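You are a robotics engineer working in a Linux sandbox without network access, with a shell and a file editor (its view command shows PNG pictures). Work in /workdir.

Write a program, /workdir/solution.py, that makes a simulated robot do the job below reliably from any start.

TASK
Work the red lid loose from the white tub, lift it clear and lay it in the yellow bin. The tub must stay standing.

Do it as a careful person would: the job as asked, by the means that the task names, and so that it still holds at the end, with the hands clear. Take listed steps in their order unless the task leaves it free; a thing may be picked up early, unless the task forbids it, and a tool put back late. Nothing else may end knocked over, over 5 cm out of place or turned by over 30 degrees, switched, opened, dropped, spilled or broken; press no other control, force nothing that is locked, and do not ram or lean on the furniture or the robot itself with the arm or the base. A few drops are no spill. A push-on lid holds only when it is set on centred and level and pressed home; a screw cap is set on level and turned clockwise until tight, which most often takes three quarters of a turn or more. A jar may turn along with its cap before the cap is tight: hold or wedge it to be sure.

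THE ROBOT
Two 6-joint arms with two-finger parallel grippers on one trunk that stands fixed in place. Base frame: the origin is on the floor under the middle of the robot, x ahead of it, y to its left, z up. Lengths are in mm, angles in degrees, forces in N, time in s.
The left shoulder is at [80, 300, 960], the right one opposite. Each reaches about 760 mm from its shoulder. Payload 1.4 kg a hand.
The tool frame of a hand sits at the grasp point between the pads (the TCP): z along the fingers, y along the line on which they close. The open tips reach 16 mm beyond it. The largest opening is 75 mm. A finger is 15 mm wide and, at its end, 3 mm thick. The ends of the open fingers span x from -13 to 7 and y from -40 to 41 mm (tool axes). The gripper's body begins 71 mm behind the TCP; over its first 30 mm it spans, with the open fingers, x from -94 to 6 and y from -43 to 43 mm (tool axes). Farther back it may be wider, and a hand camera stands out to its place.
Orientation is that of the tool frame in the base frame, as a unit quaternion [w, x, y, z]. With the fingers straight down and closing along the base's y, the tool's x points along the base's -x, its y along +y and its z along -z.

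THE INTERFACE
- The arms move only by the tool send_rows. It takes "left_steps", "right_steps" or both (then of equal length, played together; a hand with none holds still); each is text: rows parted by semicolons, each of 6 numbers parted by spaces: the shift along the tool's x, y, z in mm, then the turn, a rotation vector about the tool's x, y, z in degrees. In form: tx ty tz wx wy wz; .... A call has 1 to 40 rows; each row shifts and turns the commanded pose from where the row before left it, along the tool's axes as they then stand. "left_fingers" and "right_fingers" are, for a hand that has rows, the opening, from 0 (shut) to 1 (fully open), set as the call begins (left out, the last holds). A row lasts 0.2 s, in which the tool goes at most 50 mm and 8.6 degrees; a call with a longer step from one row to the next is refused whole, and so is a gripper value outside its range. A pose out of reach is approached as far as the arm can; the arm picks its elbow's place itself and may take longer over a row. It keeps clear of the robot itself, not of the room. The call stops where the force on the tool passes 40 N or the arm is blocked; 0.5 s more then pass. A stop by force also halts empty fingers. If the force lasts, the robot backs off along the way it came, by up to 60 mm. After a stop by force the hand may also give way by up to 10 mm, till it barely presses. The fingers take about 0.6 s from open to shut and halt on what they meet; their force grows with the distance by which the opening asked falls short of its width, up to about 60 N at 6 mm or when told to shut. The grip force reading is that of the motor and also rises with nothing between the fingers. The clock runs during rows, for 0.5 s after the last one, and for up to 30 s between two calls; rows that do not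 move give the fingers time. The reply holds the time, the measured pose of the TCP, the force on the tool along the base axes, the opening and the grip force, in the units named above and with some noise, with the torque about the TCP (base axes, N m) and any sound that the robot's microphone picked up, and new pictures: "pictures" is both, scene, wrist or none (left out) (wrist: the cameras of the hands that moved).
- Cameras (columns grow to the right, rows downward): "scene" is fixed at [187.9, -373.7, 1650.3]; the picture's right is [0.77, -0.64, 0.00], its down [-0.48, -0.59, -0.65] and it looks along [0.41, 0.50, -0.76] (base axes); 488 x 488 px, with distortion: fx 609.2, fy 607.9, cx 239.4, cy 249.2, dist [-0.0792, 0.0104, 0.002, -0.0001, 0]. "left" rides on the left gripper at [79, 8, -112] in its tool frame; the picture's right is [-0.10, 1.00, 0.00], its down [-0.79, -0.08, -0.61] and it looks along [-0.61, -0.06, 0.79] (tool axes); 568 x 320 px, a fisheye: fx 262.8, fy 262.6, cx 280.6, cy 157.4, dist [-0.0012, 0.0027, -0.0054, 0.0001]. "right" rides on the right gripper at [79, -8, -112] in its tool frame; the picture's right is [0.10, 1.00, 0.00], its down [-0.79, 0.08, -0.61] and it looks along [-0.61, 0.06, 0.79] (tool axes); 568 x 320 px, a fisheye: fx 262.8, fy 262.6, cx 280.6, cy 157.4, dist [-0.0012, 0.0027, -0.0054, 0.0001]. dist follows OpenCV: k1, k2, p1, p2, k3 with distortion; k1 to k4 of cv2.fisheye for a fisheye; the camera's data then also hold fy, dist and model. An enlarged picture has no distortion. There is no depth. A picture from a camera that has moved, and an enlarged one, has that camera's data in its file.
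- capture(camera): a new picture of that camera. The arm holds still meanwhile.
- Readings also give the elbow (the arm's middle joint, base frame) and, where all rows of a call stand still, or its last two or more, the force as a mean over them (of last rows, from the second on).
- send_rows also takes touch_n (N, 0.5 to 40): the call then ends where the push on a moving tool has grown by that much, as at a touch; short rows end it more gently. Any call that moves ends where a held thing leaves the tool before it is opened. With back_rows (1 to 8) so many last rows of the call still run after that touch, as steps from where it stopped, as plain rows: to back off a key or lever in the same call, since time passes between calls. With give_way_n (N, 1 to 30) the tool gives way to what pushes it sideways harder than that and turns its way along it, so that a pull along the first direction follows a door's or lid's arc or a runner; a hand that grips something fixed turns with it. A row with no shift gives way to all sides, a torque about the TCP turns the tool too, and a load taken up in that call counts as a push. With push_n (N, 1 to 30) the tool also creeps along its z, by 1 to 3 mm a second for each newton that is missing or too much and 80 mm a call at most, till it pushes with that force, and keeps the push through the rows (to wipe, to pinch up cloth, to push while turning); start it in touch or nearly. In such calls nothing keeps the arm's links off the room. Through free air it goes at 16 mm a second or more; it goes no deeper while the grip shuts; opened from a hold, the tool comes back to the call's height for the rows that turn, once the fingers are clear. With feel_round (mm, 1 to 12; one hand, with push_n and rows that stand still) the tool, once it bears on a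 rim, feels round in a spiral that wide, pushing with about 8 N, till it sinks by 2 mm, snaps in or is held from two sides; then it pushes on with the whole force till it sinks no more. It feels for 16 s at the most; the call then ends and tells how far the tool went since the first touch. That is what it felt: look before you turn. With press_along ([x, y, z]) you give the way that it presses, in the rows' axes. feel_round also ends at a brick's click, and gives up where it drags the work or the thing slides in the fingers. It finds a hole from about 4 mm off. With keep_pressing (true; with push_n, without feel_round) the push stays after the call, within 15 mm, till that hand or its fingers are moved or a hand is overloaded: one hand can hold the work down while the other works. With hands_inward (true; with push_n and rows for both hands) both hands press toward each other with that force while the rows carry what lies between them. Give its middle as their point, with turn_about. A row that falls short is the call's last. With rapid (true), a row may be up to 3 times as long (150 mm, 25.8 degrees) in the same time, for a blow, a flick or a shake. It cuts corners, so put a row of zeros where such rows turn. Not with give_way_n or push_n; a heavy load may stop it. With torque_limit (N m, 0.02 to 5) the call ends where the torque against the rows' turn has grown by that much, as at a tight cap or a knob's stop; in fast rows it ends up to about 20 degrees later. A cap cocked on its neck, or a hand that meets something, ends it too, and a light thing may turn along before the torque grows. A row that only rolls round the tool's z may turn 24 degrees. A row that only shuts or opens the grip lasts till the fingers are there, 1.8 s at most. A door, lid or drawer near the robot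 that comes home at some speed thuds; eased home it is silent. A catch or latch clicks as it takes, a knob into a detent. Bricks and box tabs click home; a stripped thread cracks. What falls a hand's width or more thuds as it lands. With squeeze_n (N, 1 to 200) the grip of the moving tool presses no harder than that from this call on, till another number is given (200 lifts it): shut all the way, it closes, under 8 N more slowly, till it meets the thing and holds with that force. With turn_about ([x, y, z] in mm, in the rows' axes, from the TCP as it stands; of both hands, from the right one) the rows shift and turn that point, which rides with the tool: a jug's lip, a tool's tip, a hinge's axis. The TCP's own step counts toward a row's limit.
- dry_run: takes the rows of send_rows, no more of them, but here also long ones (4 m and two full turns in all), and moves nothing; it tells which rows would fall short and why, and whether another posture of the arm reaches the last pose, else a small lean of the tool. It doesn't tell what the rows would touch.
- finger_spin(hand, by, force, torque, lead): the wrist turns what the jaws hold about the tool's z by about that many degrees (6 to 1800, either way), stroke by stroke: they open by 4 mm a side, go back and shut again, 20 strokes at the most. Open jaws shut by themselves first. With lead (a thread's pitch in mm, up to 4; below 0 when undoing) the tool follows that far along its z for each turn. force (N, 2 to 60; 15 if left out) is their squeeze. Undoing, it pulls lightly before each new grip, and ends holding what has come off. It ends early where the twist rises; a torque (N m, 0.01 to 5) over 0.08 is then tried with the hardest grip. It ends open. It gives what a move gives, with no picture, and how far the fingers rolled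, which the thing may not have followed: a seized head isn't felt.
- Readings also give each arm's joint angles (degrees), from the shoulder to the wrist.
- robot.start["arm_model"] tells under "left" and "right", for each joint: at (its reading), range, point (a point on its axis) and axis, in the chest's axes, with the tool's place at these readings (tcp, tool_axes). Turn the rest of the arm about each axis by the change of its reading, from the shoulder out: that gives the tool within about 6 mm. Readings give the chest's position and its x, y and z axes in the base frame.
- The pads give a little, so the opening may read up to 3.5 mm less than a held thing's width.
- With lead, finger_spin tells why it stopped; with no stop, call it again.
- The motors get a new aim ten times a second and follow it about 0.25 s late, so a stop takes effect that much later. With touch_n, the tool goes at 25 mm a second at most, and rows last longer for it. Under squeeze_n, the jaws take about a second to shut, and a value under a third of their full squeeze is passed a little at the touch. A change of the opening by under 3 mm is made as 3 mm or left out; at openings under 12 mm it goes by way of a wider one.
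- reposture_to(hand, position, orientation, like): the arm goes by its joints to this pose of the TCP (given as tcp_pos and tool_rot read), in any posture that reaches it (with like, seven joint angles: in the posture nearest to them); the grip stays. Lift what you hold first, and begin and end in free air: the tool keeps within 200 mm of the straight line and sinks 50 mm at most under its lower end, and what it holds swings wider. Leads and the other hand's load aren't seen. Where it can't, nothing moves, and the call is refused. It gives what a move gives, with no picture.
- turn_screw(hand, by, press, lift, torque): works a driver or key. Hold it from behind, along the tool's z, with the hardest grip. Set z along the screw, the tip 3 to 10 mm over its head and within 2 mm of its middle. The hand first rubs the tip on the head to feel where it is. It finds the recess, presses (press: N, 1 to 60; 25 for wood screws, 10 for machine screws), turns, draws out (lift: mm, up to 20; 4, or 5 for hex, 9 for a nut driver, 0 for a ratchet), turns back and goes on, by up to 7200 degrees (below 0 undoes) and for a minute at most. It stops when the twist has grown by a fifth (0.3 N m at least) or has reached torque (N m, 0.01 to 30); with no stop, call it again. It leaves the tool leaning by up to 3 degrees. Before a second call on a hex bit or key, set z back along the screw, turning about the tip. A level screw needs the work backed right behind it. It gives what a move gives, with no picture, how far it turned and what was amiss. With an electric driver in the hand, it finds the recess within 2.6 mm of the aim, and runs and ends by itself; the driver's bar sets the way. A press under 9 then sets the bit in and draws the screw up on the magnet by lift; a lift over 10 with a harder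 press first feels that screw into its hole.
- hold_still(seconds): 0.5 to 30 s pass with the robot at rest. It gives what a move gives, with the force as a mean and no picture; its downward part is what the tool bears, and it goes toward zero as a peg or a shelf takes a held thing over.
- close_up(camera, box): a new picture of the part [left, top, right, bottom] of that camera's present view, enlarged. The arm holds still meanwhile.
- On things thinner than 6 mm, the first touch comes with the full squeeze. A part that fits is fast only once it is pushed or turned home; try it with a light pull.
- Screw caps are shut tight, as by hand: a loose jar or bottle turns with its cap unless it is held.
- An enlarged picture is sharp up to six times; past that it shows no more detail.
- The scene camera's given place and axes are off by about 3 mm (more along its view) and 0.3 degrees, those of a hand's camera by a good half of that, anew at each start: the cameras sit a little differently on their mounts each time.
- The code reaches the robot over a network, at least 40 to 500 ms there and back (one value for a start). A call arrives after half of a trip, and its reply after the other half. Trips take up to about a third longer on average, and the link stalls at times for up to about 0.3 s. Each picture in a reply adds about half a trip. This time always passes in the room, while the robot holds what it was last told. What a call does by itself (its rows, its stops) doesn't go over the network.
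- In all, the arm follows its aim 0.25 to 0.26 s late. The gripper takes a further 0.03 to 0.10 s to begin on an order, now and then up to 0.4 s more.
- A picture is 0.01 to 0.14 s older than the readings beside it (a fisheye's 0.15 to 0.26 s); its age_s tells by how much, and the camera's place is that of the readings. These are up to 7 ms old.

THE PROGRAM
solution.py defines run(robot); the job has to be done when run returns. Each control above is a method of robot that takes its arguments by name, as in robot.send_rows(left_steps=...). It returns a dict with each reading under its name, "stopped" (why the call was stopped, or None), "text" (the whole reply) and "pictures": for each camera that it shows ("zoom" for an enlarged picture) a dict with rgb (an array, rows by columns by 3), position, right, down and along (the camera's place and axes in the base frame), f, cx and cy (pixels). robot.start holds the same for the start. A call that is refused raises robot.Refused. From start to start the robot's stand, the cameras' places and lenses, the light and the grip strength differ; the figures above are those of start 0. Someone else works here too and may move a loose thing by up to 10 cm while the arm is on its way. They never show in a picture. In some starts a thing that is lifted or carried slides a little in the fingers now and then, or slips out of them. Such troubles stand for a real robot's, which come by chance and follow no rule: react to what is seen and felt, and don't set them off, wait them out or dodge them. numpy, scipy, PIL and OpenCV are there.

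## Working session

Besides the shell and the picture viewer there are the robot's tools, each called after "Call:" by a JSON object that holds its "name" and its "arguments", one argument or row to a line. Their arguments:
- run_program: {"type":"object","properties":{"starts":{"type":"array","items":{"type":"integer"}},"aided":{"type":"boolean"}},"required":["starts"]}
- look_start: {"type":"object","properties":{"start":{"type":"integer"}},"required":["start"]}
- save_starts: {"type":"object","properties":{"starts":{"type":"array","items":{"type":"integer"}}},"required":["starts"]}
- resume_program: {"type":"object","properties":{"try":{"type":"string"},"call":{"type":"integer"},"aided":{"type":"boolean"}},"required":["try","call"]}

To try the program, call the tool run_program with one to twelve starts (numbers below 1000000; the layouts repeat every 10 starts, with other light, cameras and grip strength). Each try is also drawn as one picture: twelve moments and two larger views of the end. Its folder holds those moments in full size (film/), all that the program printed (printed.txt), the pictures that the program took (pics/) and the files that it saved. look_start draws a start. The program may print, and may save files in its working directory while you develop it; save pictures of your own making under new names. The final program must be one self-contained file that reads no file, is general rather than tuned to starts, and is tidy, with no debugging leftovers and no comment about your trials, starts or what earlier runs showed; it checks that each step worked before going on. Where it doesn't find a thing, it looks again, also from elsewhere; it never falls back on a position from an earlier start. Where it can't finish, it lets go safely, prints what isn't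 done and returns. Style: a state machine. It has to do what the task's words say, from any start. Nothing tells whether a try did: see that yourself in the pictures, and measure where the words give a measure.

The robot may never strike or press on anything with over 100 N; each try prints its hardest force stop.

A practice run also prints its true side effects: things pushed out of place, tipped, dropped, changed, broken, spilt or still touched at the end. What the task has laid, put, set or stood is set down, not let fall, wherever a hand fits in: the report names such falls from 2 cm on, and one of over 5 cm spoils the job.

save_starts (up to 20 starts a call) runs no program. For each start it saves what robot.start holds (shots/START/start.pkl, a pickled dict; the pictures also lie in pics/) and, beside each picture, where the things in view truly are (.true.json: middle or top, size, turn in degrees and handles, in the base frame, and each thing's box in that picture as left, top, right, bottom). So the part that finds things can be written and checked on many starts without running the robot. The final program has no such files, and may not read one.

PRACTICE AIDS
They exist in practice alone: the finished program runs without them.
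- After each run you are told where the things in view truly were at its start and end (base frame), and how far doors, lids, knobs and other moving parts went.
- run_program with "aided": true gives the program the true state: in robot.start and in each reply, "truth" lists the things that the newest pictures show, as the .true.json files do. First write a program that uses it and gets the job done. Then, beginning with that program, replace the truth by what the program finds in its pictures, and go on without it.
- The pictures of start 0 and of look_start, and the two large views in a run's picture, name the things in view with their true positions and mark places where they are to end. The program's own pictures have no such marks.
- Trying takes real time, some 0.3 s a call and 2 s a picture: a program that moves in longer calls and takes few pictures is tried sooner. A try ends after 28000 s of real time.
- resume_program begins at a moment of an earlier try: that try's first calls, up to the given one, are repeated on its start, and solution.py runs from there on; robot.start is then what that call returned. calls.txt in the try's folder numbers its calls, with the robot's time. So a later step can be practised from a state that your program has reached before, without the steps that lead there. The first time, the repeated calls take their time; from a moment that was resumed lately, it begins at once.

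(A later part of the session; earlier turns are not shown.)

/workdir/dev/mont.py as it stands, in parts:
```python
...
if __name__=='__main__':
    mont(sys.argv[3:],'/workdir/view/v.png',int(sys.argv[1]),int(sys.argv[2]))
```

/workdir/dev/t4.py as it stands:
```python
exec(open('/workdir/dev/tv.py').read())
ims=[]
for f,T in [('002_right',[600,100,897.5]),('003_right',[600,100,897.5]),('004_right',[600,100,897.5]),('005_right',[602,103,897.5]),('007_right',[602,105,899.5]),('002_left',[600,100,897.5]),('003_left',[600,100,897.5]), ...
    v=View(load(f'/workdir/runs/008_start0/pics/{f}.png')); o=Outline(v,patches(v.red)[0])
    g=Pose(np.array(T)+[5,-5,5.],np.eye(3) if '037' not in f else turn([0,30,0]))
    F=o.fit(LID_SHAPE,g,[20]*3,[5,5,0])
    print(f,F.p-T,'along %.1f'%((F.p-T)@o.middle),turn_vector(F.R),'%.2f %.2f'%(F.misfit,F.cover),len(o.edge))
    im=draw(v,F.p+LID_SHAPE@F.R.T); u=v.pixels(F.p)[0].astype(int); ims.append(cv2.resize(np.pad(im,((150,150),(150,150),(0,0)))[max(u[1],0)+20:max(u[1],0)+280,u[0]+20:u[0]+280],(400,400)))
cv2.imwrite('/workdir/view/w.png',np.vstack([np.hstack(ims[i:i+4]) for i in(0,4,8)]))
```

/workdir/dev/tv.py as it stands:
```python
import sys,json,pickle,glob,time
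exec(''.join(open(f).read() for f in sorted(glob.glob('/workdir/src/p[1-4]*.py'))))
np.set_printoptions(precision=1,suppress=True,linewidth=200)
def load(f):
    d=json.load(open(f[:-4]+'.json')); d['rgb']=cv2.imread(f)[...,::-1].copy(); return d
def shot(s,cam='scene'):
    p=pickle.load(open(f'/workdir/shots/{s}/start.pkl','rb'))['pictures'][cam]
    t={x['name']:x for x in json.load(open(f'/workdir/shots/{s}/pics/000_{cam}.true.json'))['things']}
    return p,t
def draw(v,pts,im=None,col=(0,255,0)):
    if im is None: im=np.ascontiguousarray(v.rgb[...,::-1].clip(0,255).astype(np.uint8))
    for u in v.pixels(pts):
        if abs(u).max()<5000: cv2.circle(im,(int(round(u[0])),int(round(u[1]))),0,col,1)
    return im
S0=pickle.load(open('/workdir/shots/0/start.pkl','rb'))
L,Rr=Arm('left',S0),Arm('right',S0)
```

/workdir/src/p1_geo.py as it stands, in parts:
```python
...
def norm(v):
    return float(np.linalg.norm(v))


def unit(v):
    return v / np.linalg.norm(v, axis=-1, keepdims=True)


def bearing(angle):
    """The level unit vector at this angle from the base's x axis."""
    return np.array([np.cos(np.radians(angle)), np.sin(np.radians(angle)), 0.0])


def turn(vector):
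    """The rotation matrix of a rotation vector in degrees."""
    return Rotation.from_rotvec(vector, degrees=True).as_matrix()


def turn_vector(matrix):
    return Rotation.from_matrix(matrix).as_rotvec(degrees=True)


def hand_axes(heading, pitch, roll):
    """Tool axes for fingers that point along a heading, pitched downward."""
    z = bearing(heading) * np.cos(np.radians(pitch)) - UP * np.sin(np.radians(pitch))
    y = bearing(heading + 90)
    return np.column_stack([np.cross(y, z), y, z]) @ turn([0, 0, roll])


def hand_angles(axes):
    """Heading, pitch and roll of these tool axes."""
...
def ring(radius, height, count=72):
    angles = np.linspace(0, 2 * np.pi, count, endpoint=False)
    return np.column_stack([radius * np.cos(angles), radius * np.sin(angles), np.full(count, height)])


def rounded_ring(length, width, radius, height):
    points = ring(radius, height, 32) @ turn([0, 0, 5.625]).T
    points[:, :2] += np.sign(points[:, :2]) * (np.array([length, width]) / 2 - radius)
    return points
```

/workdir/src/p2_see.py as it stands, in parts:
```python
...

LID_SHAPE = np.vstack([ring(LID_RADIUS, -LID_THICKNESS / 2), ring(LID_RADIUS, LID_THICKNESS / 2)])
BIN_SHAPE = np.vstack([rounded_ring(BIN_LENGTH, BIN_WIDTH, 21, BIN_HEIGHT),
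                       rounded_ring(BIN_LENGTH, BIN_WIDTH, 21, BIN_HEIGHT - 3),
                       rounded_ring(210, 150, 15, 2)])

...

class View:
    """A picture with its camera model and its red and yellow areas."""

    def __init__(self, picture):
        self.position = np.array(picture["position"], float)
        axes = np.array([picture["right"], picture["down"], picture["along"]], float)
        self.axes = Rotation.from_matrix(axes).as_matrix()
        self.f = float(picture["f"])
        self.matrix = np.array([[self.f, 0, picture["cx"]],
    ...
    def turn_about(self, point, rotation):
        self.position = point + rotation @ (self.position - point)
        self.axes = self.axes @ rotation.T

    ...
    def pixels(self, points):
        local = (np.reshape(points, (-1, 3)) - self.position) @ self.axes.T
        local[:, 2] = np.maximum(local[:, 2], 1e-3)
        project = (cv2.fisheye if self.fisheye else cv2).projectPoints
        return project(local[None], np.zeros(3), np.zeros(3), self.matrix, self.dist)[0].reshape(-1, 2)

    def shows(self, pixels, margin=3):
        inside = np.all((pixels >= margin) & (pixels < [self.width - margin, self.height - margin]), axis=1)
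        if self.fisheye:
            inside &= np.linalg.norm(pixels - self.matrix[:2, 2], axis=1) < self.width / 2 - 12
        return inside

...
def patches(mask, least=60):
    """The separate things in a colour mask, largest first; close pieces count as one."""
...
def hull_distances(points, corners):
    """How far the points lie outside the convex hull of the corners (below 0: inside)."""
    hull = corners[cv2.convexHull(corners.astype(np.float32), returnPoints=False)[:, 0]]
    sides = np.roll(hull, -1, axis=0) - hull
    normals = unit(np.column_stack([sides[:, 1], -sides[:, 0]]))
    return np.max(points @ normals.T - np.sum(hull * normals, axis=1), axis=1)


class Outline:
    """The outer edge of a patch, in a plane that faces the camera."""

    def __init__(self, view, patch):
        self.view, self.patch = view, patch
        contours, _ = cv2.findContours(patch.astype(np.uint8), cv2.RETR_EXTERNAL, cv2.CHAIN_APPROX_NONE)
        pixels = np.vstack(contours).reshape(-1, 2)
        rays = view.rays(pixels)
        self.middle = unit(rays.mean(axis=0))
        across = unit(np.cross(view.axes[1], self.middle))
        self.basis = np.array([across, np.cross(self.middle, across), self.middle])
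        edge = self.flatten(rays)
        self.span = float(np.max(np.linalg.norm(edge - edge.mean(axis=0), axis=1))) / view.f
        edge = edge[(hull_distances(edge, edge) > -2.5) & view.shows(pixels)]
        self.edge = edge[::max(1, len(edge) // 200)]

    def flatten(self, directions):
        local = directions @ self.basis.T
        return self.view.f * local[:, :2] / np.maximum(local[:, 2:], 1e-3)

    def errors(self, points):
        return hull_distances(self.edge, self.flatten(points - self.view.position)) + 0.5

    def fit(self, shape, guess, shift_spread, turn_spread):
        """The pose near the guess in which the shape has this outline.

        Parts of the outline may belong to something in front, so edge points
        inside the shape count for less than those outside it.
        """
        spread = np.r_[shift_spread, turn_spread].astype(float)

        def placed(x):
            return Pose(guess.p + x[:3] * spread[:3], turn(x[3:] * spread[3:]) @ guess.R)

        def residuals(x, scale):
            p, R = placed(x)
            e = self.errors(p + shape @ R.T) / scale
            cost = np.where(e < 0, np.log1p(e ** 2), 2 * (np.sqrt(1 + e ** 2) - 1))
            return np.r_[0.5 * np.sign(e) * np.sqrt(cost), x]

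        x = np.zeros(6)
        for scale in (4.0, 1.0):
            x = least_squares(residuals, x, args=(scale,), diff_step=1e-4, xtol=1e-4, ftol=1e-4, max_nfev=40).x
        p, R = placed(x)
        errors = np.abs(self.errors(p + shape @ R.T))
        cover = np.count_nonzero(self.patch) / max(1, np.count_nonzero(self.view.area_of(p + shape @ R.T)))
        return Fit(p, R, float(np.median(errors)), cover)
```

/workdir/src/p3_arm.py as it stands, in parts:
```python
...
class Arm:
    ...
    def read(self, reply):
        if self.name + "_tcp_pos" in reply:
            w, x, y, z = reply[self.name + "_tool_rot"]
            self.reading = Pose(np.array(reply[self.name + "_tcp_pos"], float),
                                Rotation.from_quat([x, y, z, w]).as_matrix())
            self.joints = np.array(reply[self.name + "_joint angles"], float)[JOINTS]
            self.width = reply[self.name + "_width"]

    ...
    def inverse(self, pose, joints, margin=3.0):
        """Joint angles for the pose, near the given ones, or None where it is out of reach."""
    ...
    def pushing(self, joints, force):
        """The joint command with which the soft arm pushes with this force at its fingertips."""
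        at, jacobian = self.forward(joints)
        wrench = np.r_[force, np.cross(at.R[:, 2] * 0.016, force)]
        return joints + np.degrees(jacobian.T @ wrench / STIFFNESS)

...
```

```bash
cd /workdir/src; cat > p4_plan.py <<'EOF'

# ---------------------------------------------------------------- planning

PINCH_OPENING = 32.0
PRY_DEPTH = 19.0                     # of the prying tips below the lid's middle
PRY_LEAN = 9.0                       # the lower finger leads the upper one toward the tub by this angle
BRACE_FORCES = (20.0, 24.0, 27.0)


def hand_balls(arm):
    """Balls (x, y, z, radius in tool axes) that stand for the fingers' roots, hand, wrist and camera."""
    balls = [(x, y, z, 12) for x in (-82, -57, -31, -6) for y in (-31, 31) for z in (-81, -93)]
    balls += [(x, y, z, 10) for y in (-22, 22) for x, z in ((-3, -35), (-25, -35), (-3, -58), (-45, -58))]
    balls += [(-44, 0, z, 36) for z in (-125, -165, -205, -245)]
    balls += [(x, 8 * arm.side, -112, r) for x, r in ((20, 8), (45, 8), (79, 16))]
    return np.array(balls, float)


def clearance(arm, pose, bin_pose):
    """The least gap between the hand and the table or the bin, which is taken as a solid block."""
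    balls = hand_balls(arm)
    local = (pose.p + balls[:, :3] @ pose.R.T - bin_pose.p) @ bin_pose.R
    outside = np.abs(local[:, :2]) - (np.array([BIN_LENGTH, BIN_WIDTH]) / 2 - 20)
    beside = np.linalg.norm(np.maximum(outside, 0), axis=1) - 20
    above = local[:, 2] - BIN_HEIGHT
    gaps = np.where((beside > 0) & (above > 0), np.hypot(beside, above), np.maximum(beside, above))
    return float(np.min(np.minimum(gaps, local[:, 2]) - balls[:, 3]))


def joint_room(arm, poses, force=None):
    """The least distance of a joint from its limit in these poses, and in a push from the last one."""
    heading, pitch, roll = hand_angles(poses[0].R)
    joints = np.array([0, 60, 80, pitch - 60, 90 - arm.side * -heading, -arm.side * roll], float)
    visited = []
    for pose in poses:
        joints = arm.inverse(arm.aim(pose), joints)
        if joints is None:
            return -1.0
        visited.append(joints)
    if force is not None:
        visited.append(arm.pushing(joints, force))
    return float(np.min(np.minimum(np.array(visited) - arm.low, arm.high - np.array(visited))))


class Approach(namedtuple("Approach", "heading pitch roll inward depth")):
    """How a hand meets the tub: its angles, the bearing from its tips to the tub's axis,
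    and the depth of its tips below the lid's middle."""

    @property
    def axes(self):
        return hand_axes(self.heading, self.pitch, self.roll)

    @property
    def corner(self):
        """The corner of the fingertips that comes first to the tub's wall, in tool axes."""
        return np.array([6.0 if self.axes[:, 0] @ bearing(self.inward) > 0 else -4.0, 0.0, 16.0])

    def at(self, lid, gap, rise=0.0):
        """The hand's pose with its tips this far from the tub's wall."""
        tips = lid - bearing(self.inward) * (TUB_TOP_RADIUS - 1.2 + gap) + UP * (rise - self.depth)
        return Pose(tips - self.axes @ self.corner, self.axes)

    def lookout(self, lid):
        """A pose from which the hand's camera sees the whole lid from a little above."""
        axes = hand_axes(self.heading, 4, 90 * np.sign(self.roll))
        return Pose(lid - bearing(self.heading) * 122 + axes[:, 0] * 20 + UP * 42, axes)

    def strain(self, arm, lid, bin_pose):
        """How ill the approach suits this arm and place; infinite where it won't do."""
        poses = [self.lookout(lid), self.at(lid, 20), self.at(lid, -5)]
        gap = min(clearance(arm, pose, bin_pose) for pose in poses)
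        if gap < 4:
            return np.inf
        room = joint_room(arm, poses, bearing(self.inward - 10 * arm.side) * BRACE_FORCES[1])
        if room < 2:
            return np.inf
        return 0.3 * max(0, 10 - room) ** 2 + 0.05 * max(0, 22 - gap) ** 2


def pinch_choices():
    """Level approaches for the hand that takes the rim, each with a cost."""
    for heading, slant in itertools.product(range(10, 61, 5), (15, 25, 35)):
        yield Approach(heading, 0, -90, heading + slant, 0.0), 0.02 * (slant - 20) ** 2


def pry_choices():
    """Approaches for the prying hand, rolled so that its lower finger alone bears on the wall."""
    for side, heading, slant, pitch in itertools.product((1, -1), range(-70, -39, 5), (28, 38), (0, 3)):
        lead = np.sin(np.radians(PRY_LEAN)) + np.sin(np.radians(pitch)) * np.cos(np.radians(slant))
        roll = 90 * side - np.degrees(np.arcsin(lead / np.sin(np.radians(slant))))
        yield Approach(heading, pitch, roll, heading - slant, PRY_DEPTH), pitch + (0 if side > 0 else 8)


def workable(arm, choices, lid, bin_pose):
    rated = [(approach, cost + approach.strain(arm, lid, bin_pose)) for approach, cost in choices]
    return [(approach, cost) for approach, cost in rated if cost < np.inf]


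def best_pair(pinches, pries):
    """The cheapest pinch and pry that face each other across the tub, or None."""
    best, least = None, np.inf
    for (pinch, a), (pry, b) in itertools.product(pinches, pries):
        askew = abs(pry.inward + 180 - pinch.inward)
        cost = a + b + 0.02 * askew ** 2
        if askew <= 38 and cost < least:
            best, least = (pinch, pry), cost
    return best

EOF
cat > /workdir/dev/t5.py <<'EOF'
exec(open('/workdir/dev/tv.py').read())
for T,Bo in [((540,100),None),((570,100),None),((600,100),None),((600,200),(640,-170)),((650,150),None),((650,50),None),((700,100),(640,-170)),((750,100),(690,-170)),((720,-20),(690,-220)),((600,60),(640,-170)),((600,30),(640,-170)),((600,0),(640,-170)),((650,-20),(690,-220)),((650,250),(690,-120)),((600,100),(560,-120)),((600,100),(640,-70))]:
    lid=np.array([*T,897.5]); B=Pose(np.array([*(Bo or (T[0]+40,T[1]-270)),800.]),np.eye(3)); t0=time.time()
    a=workable(Rr,pinch_choices(),lid,B); b=workable(L,pry_choices(),lid,B); P=best_pair(a,b)
    print(T,Bo,len(a),len(b),None if P is None else (np.array(P[0]),np.array(P[1]),'%.0f'%min(clearance(Rr,P[0].at(lid,g),B) for g in (20,-5))),'%.1fs'%(time.time()-t0))
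EOF
python3 /workdir/dev/t5.py
```

```text
(540, 100) None 19 22 (array([ 25.,   0., -90.,  60.,   0.]), array([-60. ,   3. ,  71.3, -98. ,  19. ]), '22') 0.4s
(570, 100) None 27 31 (array([ 50.,   0., -90.,  75.,   0.]), array([-55. ,   3. ,  71.3, -93. ,  19. ]), '10') 0.3s
(600, 100) None 27 43 (array([ 50.,   0., -90.,  75.,   0.]), array([-55. ,   0. ,  75.3, -93. ,  19. ]), '10') 0.2s
(600, 200) (640, -170) 33 25 (array([ 60.,   0., -90.,  85.,   0.]), array([-45. ,   3. ,  71.3, -83. ,  19. ]), '31') 0.3s
(650, 150) None 27 40 (array([ 50.,   0., -90.,  75.,   0.]), array([-50. ,   0. ,  75.3, -88. ,  19. ]), '10') 0.2s
(650, 50) None 27 53 (array([ 50.,   0., -90.,  75.,   0.]), array([-60. ,   0. ,  75.3, -98. ,  19. ]), '10') 0.2s
(700, 100) (640, -170) 19 40 (array([ 30.,   0., -90.,  65.,   0.]), array([-55. ,   0. ,  75.3, -93. ,  19. ]), '10') 0.3s
(750, 100) (690, -170) 19 32 (array([ 30.,   0., -90.,  65.,   0.]), array([-55. ,   0. ,  75.3, -93. ,  19. ]), '10') 0.3s
(720, -20) (690, -220) 9 43 (array([ 15.,   0., -90.,  50.,   0.]), array([ -65. ,    0. ,   75.3, -103. ,   19. ]), '8') 0.2s
(600, 60) (640, -170) 21 48 (array([ 25.,   0., -90.,  60.,   0.]), array([-60. ,   0. ,  75.3, -98. ,  19. ]), '20') 0.2s
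(600, 30) (640, -170) 13 53 (array([ 20.,   0., -90.,  55.,   0.]), array([ -65. ,    0. ,   75.3, -103. ,   19. ]), '19') 0.2s
(600, 0) (640, -170) 6 55 (array([ 10.,   0., -90.,  45.,   0.]), array([ -70. ,    0. ,   75.3, -108. ,   19. ]), '21') 0.2s
(650, -20) (690, -220) 15 56 (array([ 20.,   0., -90.,  55.,   0.]), array([ -70. ,    0. ,   75.3, -108. ,   19. ]), '19') 0.2s
(650, 250) (690, -120) 26 24 (array([ 60.,   0., -90.,  95.,   0.]), array([-40. ,   0. ,  75.3, -78. ,  19. ]), '30') 0.4s
(600, 100) (560, -120) 11 43 (array([ 20.,   0., -90.,  55.,   0.]), array([-60. ,   0. ,  75.3, -98. ,  19. ]), '10') 0.2s
(600, 100) (640, -70) 9 43 (array([ 15.,   0., -90.,  50.,   0.]), array([-60. ,   0. ,  75.3, -98. ,  19. ]), '11') 0.2s
```

```bash
cd /workdir/src; sed -i 's/90 - arm.side \* -heading/90 + arm.side * heading/' p4_plan.py; cat >> p2_see.py <<'EOF'

def best_fit(view, mask, shape, guesses_for, least_cover):
    """The best believable fit of the shape to a patch of the mask, or None."""
    fits = []
    for patch in patches(mask):
        outline = Outline(view, patch)
        if len(outline.edge) >= 25:
            fits += [outline.fit(shape, *guess) for guess in guesses_for(outline)]
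    fits = [fit for fit in fits if fit.misfit < 1.5 and least_cover < fit.cover < 1.15]
    return min(fits, key=lambda fit: fit.misfit, default=None)


def find_lid(view, tilt_spread=1.0):
    """The lid, wherever it is in the picture."""
    def guesses(outline):
        middle = view.position + outline.middle * LID_RADIUS / outline.span
        return [(Pose(middle, np.eye(3)), [80] * 3, [tilt_spread, tilt_spread, 0])]
    return best_fit(view, view.red, LID_SHAPE, guesses, 0.45)


def track_lid(view, expected, shift_spread, tilt_spread):
    """The lid, near where it is expected."""
    guess = (expected, [shift_spread] * 3, [tilt_spread, tilt_spread, 0])
    return best_fit(view, view.red, LID_SHAPE, lambda outline: [guess], 0.45)


def find_bin(view, table, tilt_spread=0.0):
    """The bin, standing on a table of this height."""
    def guesses(outline):
        middle = view.position + outline.middle * (table + 50 - view.position[2]) / min(outline.middle[2], -0.1)
        spreads = [100, 100, 2], [tilt_spread, tilt_spread, 30]
        return [(Pose(middle - UP * 50, turn([0, 0, yaw])), *spreads) for yaw in (0, 45, -45, 90)]
    return best_fit(view, view.yellow, BIN_SHAPE, guesses, 0.3)

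EOF
python3 - <<'EOF'
s=open('/workdir/src/p2_see.py').read()
s=s.replace("rounded_ring(210, 150, 15, 2)","rounded_ring(207, 135, 14, 2)")
open('/workdir/src/p2_see.py','w').write(s)
EOF
cat > /workdir/dev/t2.py <<'EOF'
exec(open('/workdir/dev/tv.py').read())
for s in range(40):
    p,t=shot(s); v=View(p); t0=time.time()
    f=find_lid(v); T=np.array(t['stock tub lid']['centre'])-[0,0,.5]
    line=f"{s} lid {f.p-T} mis {f.misfit:.2f} cov {f.cover:.2f}"
    e=f.p-T
    f=find_bin(v,f.p[2]-LID_HEIGHT)
    B=np.array(t['dispatch bin']['centre'])-[0,0,40]
    print(line,'none' if f is None else f"| bin {f.p-B} rel {f.p-B-e} yaw {turn_vector(f.R)[2]:.1f} mis {f.misfit:.2f} cov {f.cover:.2f} {time.time()-t0:.2f}s")
for n in('036_right','038_right','039_right','042_right','003_right','036_scene','039_scene','037_zoom','043_zoom'):
    v=View(load(f'/workdir/runs/008_start0/pics/{n}.png'))
    if 'right' in n: v.turn_about(v.position+v.axes[2]*135,turn([-3.2,-2,0]))
    f=find_bin(v,800,1.5); print(n,f and (f.p,turn_vector(f.R),f.misfit,f.cover))
EOF
python3 /workdir/dev/t2.py
```

```text
0 lid [-10.9  -3.5   8.1] mis 0.28 cov 0.97 | bin [-15.2  -3.7  11.9] rel [-4.2 -0.1  3.9] yaw -179.4 mis 0.58 cov 0.78 0.09s
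1 lid [ 0.3 -1.1  3.6] mis 0.23 cov 0.95 | bin [0.2 0.3 1.8] rel [-0.1  1.4 -1.8] yaw 0.3 mis 0.40 cov 0.59 0.07s
2 lid [-6.8  5.4  7.6] mis 0.26 cov 0.97 | bin [-8.   4.4  8.7] rel [-1.2 -1.1  1. ] yaw 0.7 mis 0.30 cov 0.65 0.07s
3 lid [-1.3 -3.9 -3.9] mis 0.22 cov 0.96 | bin [-1.9 -4.7 -6.9] rel [-0.6 -0.7 -3.1] yaw 0.1 mis 0.38 cov 0.97 0.11s
4 lid [ 2.3 -2.7  6.3] mis 0.25 cov 0.98 | bin [ 7.  -7.6 -0. ] rel [ 4.7 -4.9 -6.4] yaw 0.2 mis 0.74 cov 0.94 0.08s
5 lid [ 1.3  4.7 -9.1] mis 0.24 cov 0.95 | bin [  2.    3.5 -10.2] rel [ 0.6 -1.2 -1.2] yaw -0.1 mis 0.43 cov 0.78 0.07s
6 lid [-1.   7.3  7.4] mis 0.24 cov 0.96 | bin [-1.   9.6  8.3] rel [0.1 2.3 0.8] yaw -1.2 mis 0.61 cov 0.98 0.06s
7 lid [ 3.  -2.4  3.5] mis 0.25 cov 0.95 | bin [ 0.3 -2.1  2. ] rel [-2.6  0.4 -1.5] yaw 0.0 mis 0.63 cov 0.75 0.06s
8 lid [-8.5 -1.9 10.2] mis 0.25 cov 0.97 | bin [-8.4  1.   8.1] rel [ 0.2  2.9 -2.1] yaw -0.2 mis 0.28 cov 0.78 0.08s
9 lid [-6.   2.7  4.2] mis 0.22 cov 0.97 | bin [-3.6  0.   0.1] rel [ 2.4 -2.7 -4. ] yaw 0.2 mis 0.50 cov 0.96 0.07s
10 lid [5.4 2.2 4. ] mis 0.23 cov 0.96 | bin [ 4.3 -0.4  4.5] rel [-1.1 -2.7  0.5] yaw -0.0 mis 0.25 cov 0.89 0.10s
11 lid [ 1.2 -4.8  5.6] mis 0.25 cov 0.95 | bin [ 1.1 -4.9  5. ] rel [-0.1 -0.1 -0.6] yaw -0.2 mis 0.40 cov 0.96 0.07s
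12 lid [ 4.9 -1.6 -2.7] mis 0.20 cov 0.96 | bin [ 6.4 -2.4 -2.3] rel [ 1.4 -0.8  0.3] yaw -1.8 mis 0.67 cov 0.97 0.06s
13 lid [ 1.1 -3.5  4.2] mis 0.21 cov 0.96 | bin [ 0.1 -3.7  3.7] rel [-1.  -0.2 -0.5] yaw -0.2 mis 0.24 cov 0.55 0.06s
14 lid [3.4 0.8 0.8] mis 0.22 cov 0.95 | bin [ 4.  -0.   0.7] rel [ 0.6 -0.8 -0. ] yaw -0.1 mis 0.24 cov 0.64 0.07s
15 lid [-9.1  4.5 -0.6] mis 0.22 cov 0.96 | bin [-6.3  3.7 -1.4] rel [ 2.8 -0.8 -0.8] yaw -179.3 mis 0.25 cov 0.99 0.08s
16 lid [-7.5 -1.3  2.4] mis 0.22 cov 0.96 | bin [-2.6  6.5 -3.9] rel [ 5.   7.9 -6.3] yaw -1.2 mis 0.88 cov 0.73 0.10s
17 lid [-5.8  4.1 -7.1] mis 0.21 cov 0.95 | bin [-4.9  3.4 -7.3] rel [ 0.8 -0.8 -0.2] yaw 0.1 mis 0.50 cov 0.89 0.07s
18 lid [ 7.2  2.4 -0.7] mis 0.20 cov 0.96 | bin [5.4 0.5 0.9] rel [-1.8 -1.9  1.6] yaw 0.2 mis 0.24 cov 0.77 0.10s
19 lid [-4.1 -7.   9.8] mis 0.23 cov 0.95 | bin [-3.7 -5.6  8.2] rel [ 0.4  1.4 -1.6] yaw 0.1 mis 0.37 cov 0.97 0.06s
20 lid [-1.8  3.8 -8. ] mis 0.23 cov 0.95 | bin [-1.6  0.1 -7.2] rel [ 0.2 -3.8  0.8] yaw -0.1 mis 0.25 cov 0.60 0.06s
21 lid [-1.9 -1.5  8.3] mis 0.22 cov 0.95 | bin [-0.9 -0.4  6.2] rel [ 1.   1.  -2.1] yaw 0.4 mis 0.42 cov 0.74 0.06s
22 lid [ 1.2 -3.  -7.2] mis 0.26 cov 0.97 | bin [ 5.6 -6.6 -7.4] rel [ 4.5 -3.6 -0.2] yaw -1.8 mis 0.78 cov 0.95 0.07s
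23 lid [-0.2 -1.4 -4.4] mis 0.21 cov 0.96 | bin [-4.6 -4.  -2.9] rel [-4.4 -2.6  1.5] yaw -0.1 mis 0.31 cov 0.84 0.10s
24 lid [-1.9 -6.  -5.7] mis 0.30 cov 0.72 none
25 lid [ 1.9 -1.5 -0.6] mis 0.22 cov 0.95 | bin [ 3.5  0.6 -3. ] rel [ 1.6  2.1 -2.3] yaw 0.4 mis 0.42 cov 0.69 0.07s
26 lid [-4.  -3.5  9.5] mis 0.24 cov 0.97 | bin [-1.3 -1.1  6.8] rel [ 2.7  2.4 -2.6] yaw -179.3 mis 0.28 cov 0.99 0.08s
27 lid [2.5 8.1 0.9] mis 0.24 cov 0.96 | bin [ 4.5 11.2 -1.8] rel [ 2.   3.1 -2.7] yaw -0.7 mis 0.71 cov 0.65 0.07s
28 lid [-3.5 -1.2  7.5] mis 0.25 cov 0.97 | bin [-4.3 -0.7  6.1] rel [-0.8  0.5 -1.4] yaw -0.1 mis 0.24 cov 0.46 0.08s
29 lid [-5.7  0.7  5.5] mis 0.25 cov 0.94 | bin [-4.4 -1.2  2.5] rel [ 1.3 -1.9 -3. ] yaw 0.3 mis 0.60 cov 0.94 0.07s
30 lid [ 4.6 -2.8 -5.2] mis 0.25 cov 0.97 | bin [ 5.9 -5.6 -2.2] rel [ 1.3 -2.9  3. ] yaw 0.2 mis 0.33 cov 0.95 0.14s
31 lid [-1.  -2.   0.2] mis 0.24 cov 0.96 | bin [ 2.2 -6.   2.5] rel [ 3.2 -3.9  2.3] yaw 0.7 mis 0.34 cov 0.97 0.08s
32 lid [ 0.7 -0.9  8.1] mis 0.21 cov 0.96 | bin [ 4.5 -5.2  4.4] rel [ 3.8 -4.2 -3.7] yaw 0.1 mis 0.77 cov 0.92 0.08s
33 lid [-1.   6.6 -3.5] mis 0.23 cov 0.95 | bin [-1.4  3.8 -1.2] rel [-0.4 -2.8  2.2] yaw 0.1 mis 0.28 cov 0.75 0.08s
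34 lid [2.5 9.2 3.3] mis 0.24 cov 0.97 | bin [ 4.9  7.5 -1.9] rel [ 2.4 -1.6 -5.2] yaw -0.2 mis 0.69 cov 0.94 0.08s
35 lid [-6.6 -1.  -0.5] mis 0.28 cov 0.95 | bin [-9.7 -5.7  2.5] rel [-3.1 -4.6  3. ] yaw 0.3 mis 0.52 cov 0.83 0.09s
36 lid [-3.7 -2.  -3.8] mis 0.23 cov 0.97 | bin [-3.9 -7.  -0.2] rel [-0.2 -5.   3.6] yaw 0.0 mis 0.24 cov 0.99 0.10s
37 lid [ 3.5 -7.9  1.4] mis 0.24 cov 0.95 | bin [ 2.7 -4.9 -0. ] rel [-0.8  3.1 -1.4] yaw -0.7 mis 1.00 cov 0.68 0.07s
38 lid [ 2.9 -3.8  6.4] mis 0.20 cov 0.95 | bin [ 0.9 -5.1  6.6] rel [-2.  -1.3  0.3] yaw -0.2 mis 0.31 cov 0.73 0.08s
39 lid [2.6 1.5 4.1] mis 0.21 cov 0.95 | bin [3.  0.9 2.7] rel [ 0.4 -0.7 -1.5] yaw 0.6 mis 0.43 cov 0.49 0.08s
036_right (array([ 648.1, -176.8,  805. ]), array([ 3.5, -1.8, -2.2]), 0.4979037280943004, np.float64(0.9729942834614627))
038_right (array([ 645.2, -177.2,  806.4]), array([ 0.3, -3. , -1.9]), 0.4155365916387268, np.float64(0.8780109661561732))
039_right (array([ 642.1, -176.8,  806.3]), array([ 0.5, -2.9, -1.8]), 0.6057560809732081, np.float64(0.7470505023989733))
042_right (array([ 638.4, -176.3,  812.9]), array([-0.7, -3.7, -0.9]), 0.46852058909040295, np.float64(0.5379065539234077))
003_right (array([ 610.9, -199.9,  802.1]), array([ 2. , -1. , 92.1]), 0.2747636938179454, np.float64(0.8269006856699297))
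036_scene (array([ 629.8, -174.3,  804.9]), array([-1.4, -5.1, -0.6]), 0.43650595515108037, np.float64(0.5942833356458999))
039_scene (array([ 628.5, -173. ,  806. ]), array([-0.9, -4.6, -0.7]), 0.455001352450644, np.float64(0.5743943036804143))
037_zoom (array([ 632.1, -175. ,  803.1]), array([-1.7, -6.9, -0.8]), 0.30643307924331964, np.float64(0.6061714329481374))
043_zoom (array([ 624.5, -175.1,  809.3]), array([-1. , -4.9,  0.2]), 0.5430631998223134, np.float64(0.5098890907714437))
```

```bash
cat > /workdir/dev/t3.py <<'EOF'
exec(open('/workdir/dev/tv.py').read())
ims=[]
for s in (24,37,4,16,22,32,12,27):
    p,t=shot(s); v=View(p); f=find_lid(v); e=f.p-np.array(t['stock tub lid']['centre'])
    B=np.array(t['dispatch bin']['centre'])-[0,0,40]+e
    P=patches(v.yellow)[0]; im=np.ascontiguousarray(p['rgb'][...,::-1]); im=(255*(im/255)**.6).astype(np.uint8)
    u=v.pixels(B+UP*40)[0].astype(int); k=3
    im=cv2.resize(im,None,fx=k,fy=k,interpolation=cv2.INTER_CUBIC)
    for c in cv2.findContours(P.astype(np.uint8),cv2.RETR_EXTERNAL,cv2.CHAIN_APPROX_NONE)[0]:
        for q in c[:,0]: cv2.circle(im,(int(q[0]*k+1),int(q[1]*k+1)),0,(0,0,255),1)
    for q in v.pixels(B+BIN_SHAPE): cv2.circle(im,(int(q[0]*k+1),int(q[1]*k+1)),1,(0,255,0),-1)
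    im=np.pad(im,((270,270),(270,270),(0,0)))[u[1]*k+50:u[1]*k+490,u[0]*k+20:u[0]*k+520]; ims.append(im)
cv2.imwrite('/workdir/view/v.png',np.vstack([np.hstack(ims[:4]),np.hstack(ims[4:])]))
EOF
python3 /workdir/dev/t3.py
```

```text
(no output)
```

View /workdir/view/v.png

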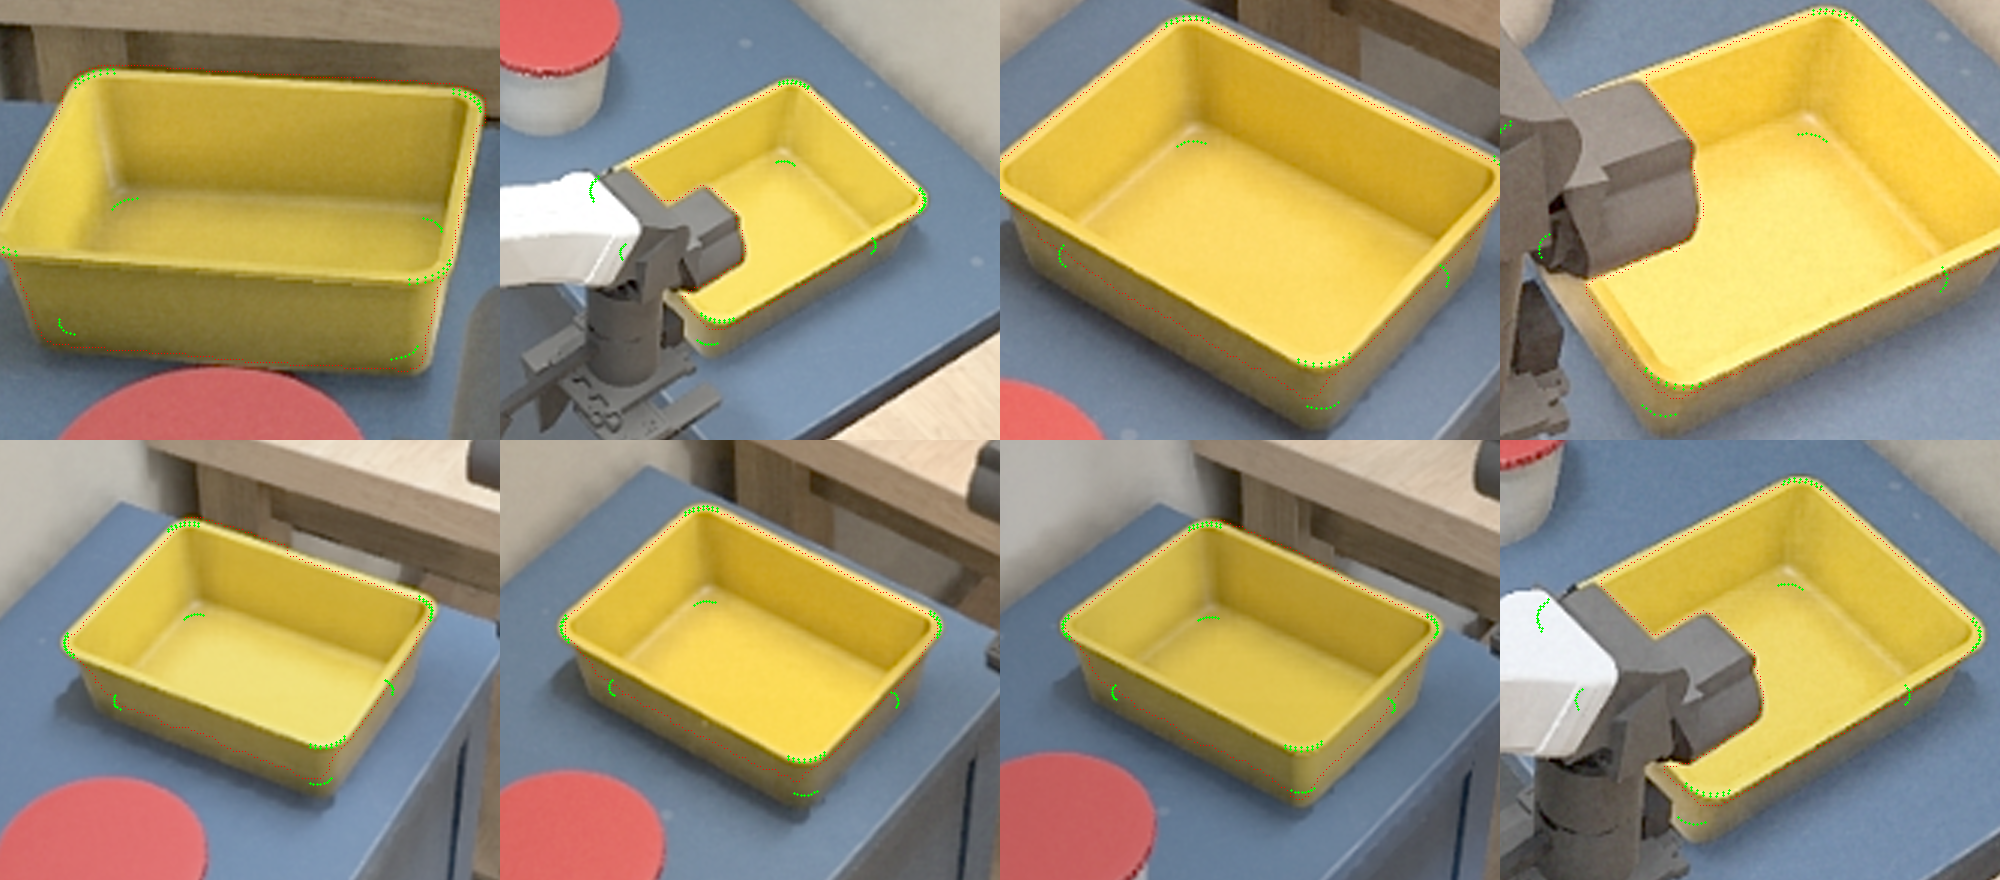

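```bash
cd /workdir/src; python3 - <<'EOF'
s=open('p2_see.py').read()
a=s.index('LID_SHAPE ='); b=s.index('class View')
s=s[:a]+'''# A thing's coloured area takes in the hull of its core and stays within that of its whole.
Shape = namedtuple("Shape", "core whole")
Fit = namedtuple("Fit", "p R cost misfit seen")

LID_EDGES = np.vstack([ring(LID_RADIUS, -LID_THICKNESS / 2), ring(LID_RADIUS, LID_THICKNESS / 2)])
BIN_RIM = np.vstack([rounded_ring(BIN_LENGTH, BIN_WIDTH, 21, BIN_HEIGHT - drop) for drop in (0, 3)])
LID_SHAPE = Shape(LID_EDGES, LID_EDGES)
BIN_SHAPE = Shape(BIN_RIM, np.vstack([BIN_RIM, rounded_ring(BIN_LENGTH - 20, BIN_WIDTH - 20, 14, 0)]))


'''+s[b:]
a=s.index('class Outline')
s=s[:a]+'''class Outline:
    """The outer edge of a patch, in a plane that faces the camera."""

    def __init__(self, view, patch):
        self.view = view
        contours, _ = cv2.findContours(patch.astype(np.uint8), cv2.RETR_EXTERNAL, cv2.CHAIN_APPROX_NONE)
        pixels = np.vstack(contours).reshape(-1, 2)
        rays = view.rays(pixels)
        self.middle = unit(rays.mean(axis=0))
        across = unit(np.cross(view.axes[1], self.middle))
        self.basis = np.array([across, np.cross(self.middle, across), self.middle])
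        edge = self.flatten(rays)
        self.area = hull_area(edge)
        self.span = float(np.max(np.linalg.norm(edge - edge.mean(axis=0), axis=1))) / view.f
        edge = edge[(hull_distances(edge, edge) > -2.5) & view.shows(pixels)]
        self.edge = edge[::max(1, len(edge) // 150)]

    def flatten(self, directions):
        local = directions @ self.basis.T
        return self.view.f * local[:, :2] / np.maximum(local[:, 2:], 0.2 * np.linalg.norm(local, axis=1)[:, None])

    def image_of(self, points, pose):
        return self.flatten(pose.p + points @ pose.R.T - self.view.position)

    def errors(self, shape, pose):
        """By how many pixels each edge point lies outside the whole or inside the core."""
        whole, core = (hull_distances(self.edge, self.image_of(points, pose)) + 0.5
                       for points in (shape.whole, shape.core))
        return np.maximum(whole, 0) + np.minimum(core, 0)

    def fit(self, shape, guess, shift_spread, turn_spread):
        """The pose near the guess in which the shape has this outline.

        Parts of the outline may belong to something in front, so edge points
        inside the shape count for less than those outside it.
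        """
        spread = np.r_[shift_spread, turn_spread].astype(float)
        weight = np.sqrt(40 / len(self.edge))

        def placed(x):
            return Pose(guess.p + x[:3] * spread[:3], turn(x[3:] * spread[3:]) @ guess.R)

        def residuals(x, scale):
            e = self.errors(shape, placed(x)) / scale
            cost = np.where(e < 0, np.log1p(e ** 2), 2 * (np.sqrt(1 + e ** 2) - 1))
            return np.r_[weight * np.sign(e) * np.sqrt(cost), x]

        x = np.zeros(6)
        for scale in (4.0, 1.0):
            result = least_squares(residuals, x, args=(scale,), xtol=1e-4, ftol=1e-4, max_nfev=40)
            x = result.x
        pose = placed(x)
        return Fit(*pose, result.cost, float(np.median(np.abs(self.errors(shape, pose)))),
                   self.area / hull_area(self.image_of(shape.whole, pose)))


def best_fit(view, mask, shape, guesses_for, least_seen):
    """The best believable fit of the shape to a patch of the mask; None if there is none, or two alike."""
    fits = []
    for patch in patches(mask):
        outline = Outline(view, patch)
        if len(outline.edge) >= 25:
            fits += [outline.fit(shape, *guess) for guess in guesses_for(outline)]
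    fits = sorted((fit for fit in fits if fit.misfit < 1.2 and least_seen < fit.seen < 1.1), key=lambda fit: fit.cost)
    if not fits or any(norm(fit.p - fits[0].p) > 20 and fit.cost < 1.3 * fits[0].cost + 2 for fit in fits):
        return None
    return fits[0]


def find_lid(view, tilt_spread=1.0):
    """The lid, wherever it is in the picture."""
    def guesses(outline):
        middle = view.position + outline.middle * LID_RADIUS / outline.span
        return [(Pose(middle, np.eye(3)), [80] * 3, [tilt_spread, tilt_spread, 0])]
    return best_fit(view, view.red, LID_SHAPE, guesses, 0.55)


def track_lid(view, expected, shift_spread, tilt_spread):
    """The lid, near where it is expected."""
    guess = (expected, [shift_spread] * 3, [tilt_spread, tilt_spread, 0])
    return best_fit(view, view.red, LID_SHAPE, lambda outline: [guess], 0.3)


def find_bin(view, table, tilt_spread=0.0):
    """The bin, standing on a table of this height, with its length pointing away from the robot."""
    def guesses(outline):
        middle = view.position + outline.middle * (table + 50 - view.position[2]) / min(outline.middle[2], -0.1)
        spreads = [100, 100, 2], [tilt_spread, tilt_spread, 60]
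        return [(Pose(middle - UP * 50, turn([0, 0, yaw])), *spreads) for yaw in (0, 45, -45, 90)]
    fit = best_fit(view, view.yellow, BIN_SHAPE, guesses, 0.35)
    return fit._replace(R=fit.R @ turn([0, 0, 180])) if fit and fit.R[0, 0] < 0 else fit

'''
s=s.replace('''class Outline:''','''def hull_area(points):
    return max(1.0, cv2.contourArea(cv2.convexHull(points.astype(np.float32))))


class Outline:''')
open('p2_see.py','w').write(s)
EOF
sed -i 's/\.cover/.seen/g' /workdir/dev/t2.py /workdir/dev/t4.py; sed -i 's/LID_SHAPE@/LID_EDGES@/' /workdir/dev/t4.py; python3 /workdir/dev/t2.py; python3 /workdir/dev/t4.py
```

```text
0 lid [-10.7  -3.2   7.6] mis 0.29 cov 0.99 | bin [-10.4  -1.9   6.9] rel [ 0.2  1.3 -0.7] yaw 0.2 mis 0.13 cov 0.84 0.13s
1 lid [ 0.3 -1.2  3.6] mis 0.23 cov 0.98 | bin [-1.2 -1.7  3.4] rel [-1.5 -0.5 -0.2] yaw -0.0 mis 0.13 cov 0.59 0.12s
2 lid [-6.8  5.5  7.6] mis 0.25 cov 0.98 | bin [-7.1  5.6  7.4] rel [-0.3  0.1 -0.2] yaw 0.5 mis 0.07 cov 0.81 0.15s
3 lid [-1.3 -3.8 -3.9] mis 0.22 cov 0.98 | bin [-1.6 -5.  -6.6] rel [-0.3 -1.2 -2.7] yaw 0.3 mis 0.36 cov 0.68 0.15s
4 lid [ 2.5 -2.9  5.9] mis 0.25 cov 0.99 | bin [ 1.9 -0.8  5.7] rel [-0.6  2.1 -0.3] yaw 0.0 mis 0.03 cov 0.83 0.11s
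5 lid [ 1.3  4.7 -9. ] mis 0.24 cov 0.98 | bin [ 1.1  1.7 -8.8] rel [-0.2 -3.   0.2] yaw -0.3 mis 0.11 cov 0.77 0.11s
6 lid [-0.9  7.2  7.3] mis 0.24 cov 0.98 | bin [-1.3  5.8  7.3] rel [-0.4 -1.4 -0. ] yaw -2.3 mis 0.05 cov 0.90 0.14s
7 lid [ 2.9 -2.6  3.7] mis 0.25 cov 0.97 | bin [-1.  -4.7  3.6] rel [-3.9 -2.2 -0.1] yaw 0.0 mis 0.09 cov 0.80 0.09s
8 lid [-8.4 -1.5  9.8] mis 0.25 cov 0.98 | bin [-9.   0.4  9. ] rel [-0.5  1.9 -0.8] yaw -0.2 mis 0.23 cov 0.76 0.11s
9 lid [-5.6  2.6  3.4] mis 0.23 cov 0.99 | bin [-6.4  2.7  3.2] rel [-0.8  0.2 -0.2] yaw 0.2 mis 0.02 cov 0.86 0.12s
10 lid [5.4 2.3 4. ] mis 0.23 cov 0.98 | bin [ 4.3 -0.3  4.4] rel [-1.1 -2.6  0.4] yaw -0.0 mis 0.24 cov 0.65 0.12s
11 lid [ 1.2 -4.8  5.6] mis 0.25 cov 0.98 | bin [ 1.7 -3.5  4.1] rel [ 0.5  1.3 -1.5] yaw 0.0 mis 0.12 cov 0.88 0.14s
12 lid [ 5.  -1.6 -2.7] mis 0.20 cov 0.98 | bin [ 5.  -5.  -2.7] rel [ 0.  -3.4 -0. ] yaw -2.9 mis 0.02 cov 0.89 0.13s
13 lid [ 1.2 -3.5  4.2] mis 0.21 cov 0.98 | bin [ 0.1 -3.3  3.5] rel [-1.   0.2 -0.7] yaw -0.0 mis 0.16 cov 0.61 0.12s
14 lid [3.5 0.8 0.7] mis 0.22 cov 0.98 | bin [4.2 0.4 0.3] rel [ 0.8 -0.5 -0.3] yaw 0.1 mis 0.15 cov 0.67 0.12s
15 lid [-9.1  4.6 -0.6] mis 0.22 cov 0.98 | bin [-6.3  3.6 -1.2] rel [ 2.8 -1.  -0.6] yaw 0.7 mis 0.23 cov 0.80 0.11s
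16 lid [-7.5 -1.3  2.4] mis 0.22 cov 0.98 | bin [-8.7 -1.3  1.7] rel [-1.2  0.  -0.7] yaw 0.4 mis 0.02 cov 0.70 0.10s
17 lid [-5.8  4.1 -7.1] mis 0.21 cov 0.97 | bin [-4.6  2.6 -7. ] rel [ 1.2 -1.5  0. ] yaw 0.4 mis 0.05 cov 0.86 0.08s
18 lid [ 7.3  2.4 -0.8] mis 0.21 cov 0.98 | bin [ 7.2  1.2 -0.9] rel [-0.1 -1.2 -0. ] yaw 0.0 mis 0.12 cov 0.80 0.12s
19 lid [-4.1 -7.   9.7] mis 0.24 cov 0.98 | bin [-4.7 -5.3  8.8] rel [-0.5  1.7 -1. ] yaw 0.1 mis 0.06 cov 0.88 0.13s
20 lid [-1.7  3.9 -8.1] mis 0.23 cov 0.98 | bin [-0.8  1.1 -8.3] rel [ 0.9 -2.9 -0.2] yaw 0.1 mis 0.11 cov 0.77 0.09s
21 lid [-1.9 -1.5  8.4] mis 0.22 cov 0.98 | bin [-1.9 -2.3  7.8] rel [-0.  -0.8 -0.6] yaw 0.1 mis 0.18 cov 0.72 0.13s
22 lid [ 1.2 -3.1 -7.3] mis 0.25 cov 0.98 | bin [ 0.5 -7.2 -7.4] rel [-0.7 -4.1 -0.1] yaw -3.2 mis 0.08 cov 0.87 0.13s
23 lid [-0.2 -1.3 -4.5] mis 0.21 cov 0.98 | bin [-2.2 -3.2 -5. ] rel [-2.  -1.9 -0.5] yaw -0.4 mis 0.14 cov 0.83 0.13s
24 lid [-2.1 -5.6 -5.4] mis 0.29 cov 0.88 | bin [ -2.1 -10.4  -4.1] rel [-0.1 -4.9  1.3] yaw -0.1 mis 0.00 cov 0.99 0.13s
25 lid [ 1.9 -1.6 -0.6] mis 0.22 cov 0.98 | bin [ 2.  -1.5 -1.1] rel [ 0.1  0.  -0.4] yaw 0.1 mis 0.17 cov 0.67 0.12s
26 lid [-3.9 -3.1  8.9] mis 0.24 cov 0.99 | bin [-1.3 -1.2  6.9] rel [ 2.6  2.  -2.1] yaw 0.7 mis 0.29 cov 0.89 0.12s
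27 lid [2.5 8.1 0.9] mis 0.24 cov 0.98 | bin [2.  6.4 0.8] rel [-0.5 -1.7 -0.1] yaw 0.6 mis 0.06 cov 0.73 0.14s
28 lid [-3.4 -1.1  7.4] mis 0.25 cov 0.99 | bin [-4.9 -1.   6.7] rel [-1.6  0.2 -0.7] yaw -0.1 mis 0.18 cov 0.57 0.13s
29 lid [-5.6  0.7  5.3] mis 0.26 cov 0.97 | bin [-7.4  2.   5.2] rel [-1.8  1.3 -0.1] yaw 0.0 mis 0.01 cov 0.84 0.11s
30 lid [ 4.6 -2.4 -5.6] mis 0.26 cov 0.98 | bin [ 5.8 -4.9 -3.2] rel [ 1.2 -2.5  2.4] yaw 0.1 mis 0.32 cov 0.64 0.13s
31 lid [-1.  -1.9  0.1] mis 0.25 cov 0.98 | bin [ 2.1 -5.8  2.2] rel [ 3.1 -3.9  2.1] yaw 0.7 mis 0.29 cov 0.69 0.10s
32 lid [ 0.7 -0.9  8.1] mis 0.21 cov 0.98 | bin [0.7 0.  7.8] rel [-0.1  1.  -0.3] yaw -0.3 mis 0.03 cov 0.82 0.09s
33 lid [-1.   6.6 -3.5] mis 0.23 cov 0.98 | bin [ 0.4  5.9 -3.5] rel [ 1.3 -0.7 -0. ] yaw 0.2 mis 0.14 cov 0.75 0.11s
34 lid [2.7 9.  3. ] mis 0.24 cov 0.98 | bin [ 1.2 13.5  2.5] rel [-1.5  4.5 -0.5] yaw -0.0 mis 0.02 cov 0.84 0.12s
35 lid [-6.7 -1.3 -0.3] mis 0.28 cov 0.97 | bin [-6.3 -2.4 -0.5] rel [ 0.4 -1.1 -0.2] yaw 0.2 mis 0.11 cov 0.88 0.16s
36 lid [-3.7 -1.9 -3.9] mis 0.23 cov 0.98 | bin [-3.7 -6.2 -1. ] rel [-0.1 -4.3  2.9] yaw 0.0 mis 0.28 cov 0.61 0.15s
37 lid [ 3.2 -8.3  1.9] mis 0.24 cov 0.97 | bin [ 1.  -9.8  1.7] rel [-2.2 -1.5 -0.1] yaw 0.5 mis 0.07 cov 0.73 0.10s
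38 lid [ 2.9 -3.7  6.3] mis 0.20 cov 0.98 | bin [ 1.5 -4.1  5.6] rel [-1.5 -0.3 -0.7] yaw -0.1 mis 0.15 cov 0.74 0.12s
39 lid [2.6 1.5 4.2] mis 0.21 cov 0.97 none
036_right (array([ 647.6, -176.6,  804.5]), array([ 3.4, -1.4, -2.1]), 0.5244630103808419, 0.865341604416566)
038_right (array([ 645.4, -177.1,  806.2]), array([ 0.4, -3.1, -1.9]), 0.4115890740603163, 0.895873680187723)
039_right (array([ 642.2, -176.8,  806.1]), array([ 0.5, -3. , -1.8]), 0.5859803050264105, 0.8407610697215933)
042_right (array([ 645.4, -173.2,  809.4]), array([ 0.8, -3.4,  0.3]), 0.17103370537660112, 0.8642104406692596)
003_right None
036_scene (array([ 634.8, -171.2,  800.2]), array([-0.2,  0.5,  0.3]), 0.06519074727646057, 0.912632994779839)
039_scene (array([ 633.3, -170.7,  801.2]), array([-0.8, -0.5, -0.1]), 0.09001915762704016, 0.9104190019710814)
037_zoom (array([ 633.4, -171.8,  801.5]), array([-0.1, -1. ,  0.2]), 0.058191058620671754, 0.9125912651397854)
043_zoom (array([ 629.2, -171.3,  804.1]), array([0.8, 0.5, 1.2]), 0.3072101199107493, 0.9007954040418289)
002_right [-0.1  3.4 12. ] along -1.0 [3.3 0.4 0. ] 0.31 0.99 257
003_right [-3.9 -3.3 12. ] along -5.4 [3.5 1.6 0. ] 0.58 0.98 160
004_right [-6.5  2.2 10. ] along 1.2 [3.5 2.3 0. ] 0.45 1.02 169
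005_right [-6.2  0.8 10.4] along -0.2 [3.5 2.4 0. ] 0.47 1.02 184
007_right [-5.8  1.2 10.2] along 0.3 [ 2.7 -0.3  0. ] 0.42 1.01 152
002_left [ 2.8 -1.3 11.1] along -1.7 [-2.8  0.7  0. ] 0.29 0.23 102
003_left [-2.7 -7.7  2.9] along 4.1 [-1.2  0.6  0. ] 0.28 0.68 228
004_left [  9.  -17.1   4. ] along 19.2 [0.3 2.  0. ] 0.31 0.61 206
008_left [ 11.3 -12.9   4.3] along 17.4 [0.5 0.4 0. ] 0.34 0.74 268
034_right [-4.4  0.5 12.1] along -0.2 [ 4.1 -1.9  0. ] 0.56 1.01 283
037_zoom [-5.6  0.6 -0.8] along -2.2 [-8.2 31.  -2.2] 0.29 0.98 221
043_zoom [-1.3  2.4 -7.6] along 6.5 [-1.1  1.8  0. ] 0.38 0.95 152
```

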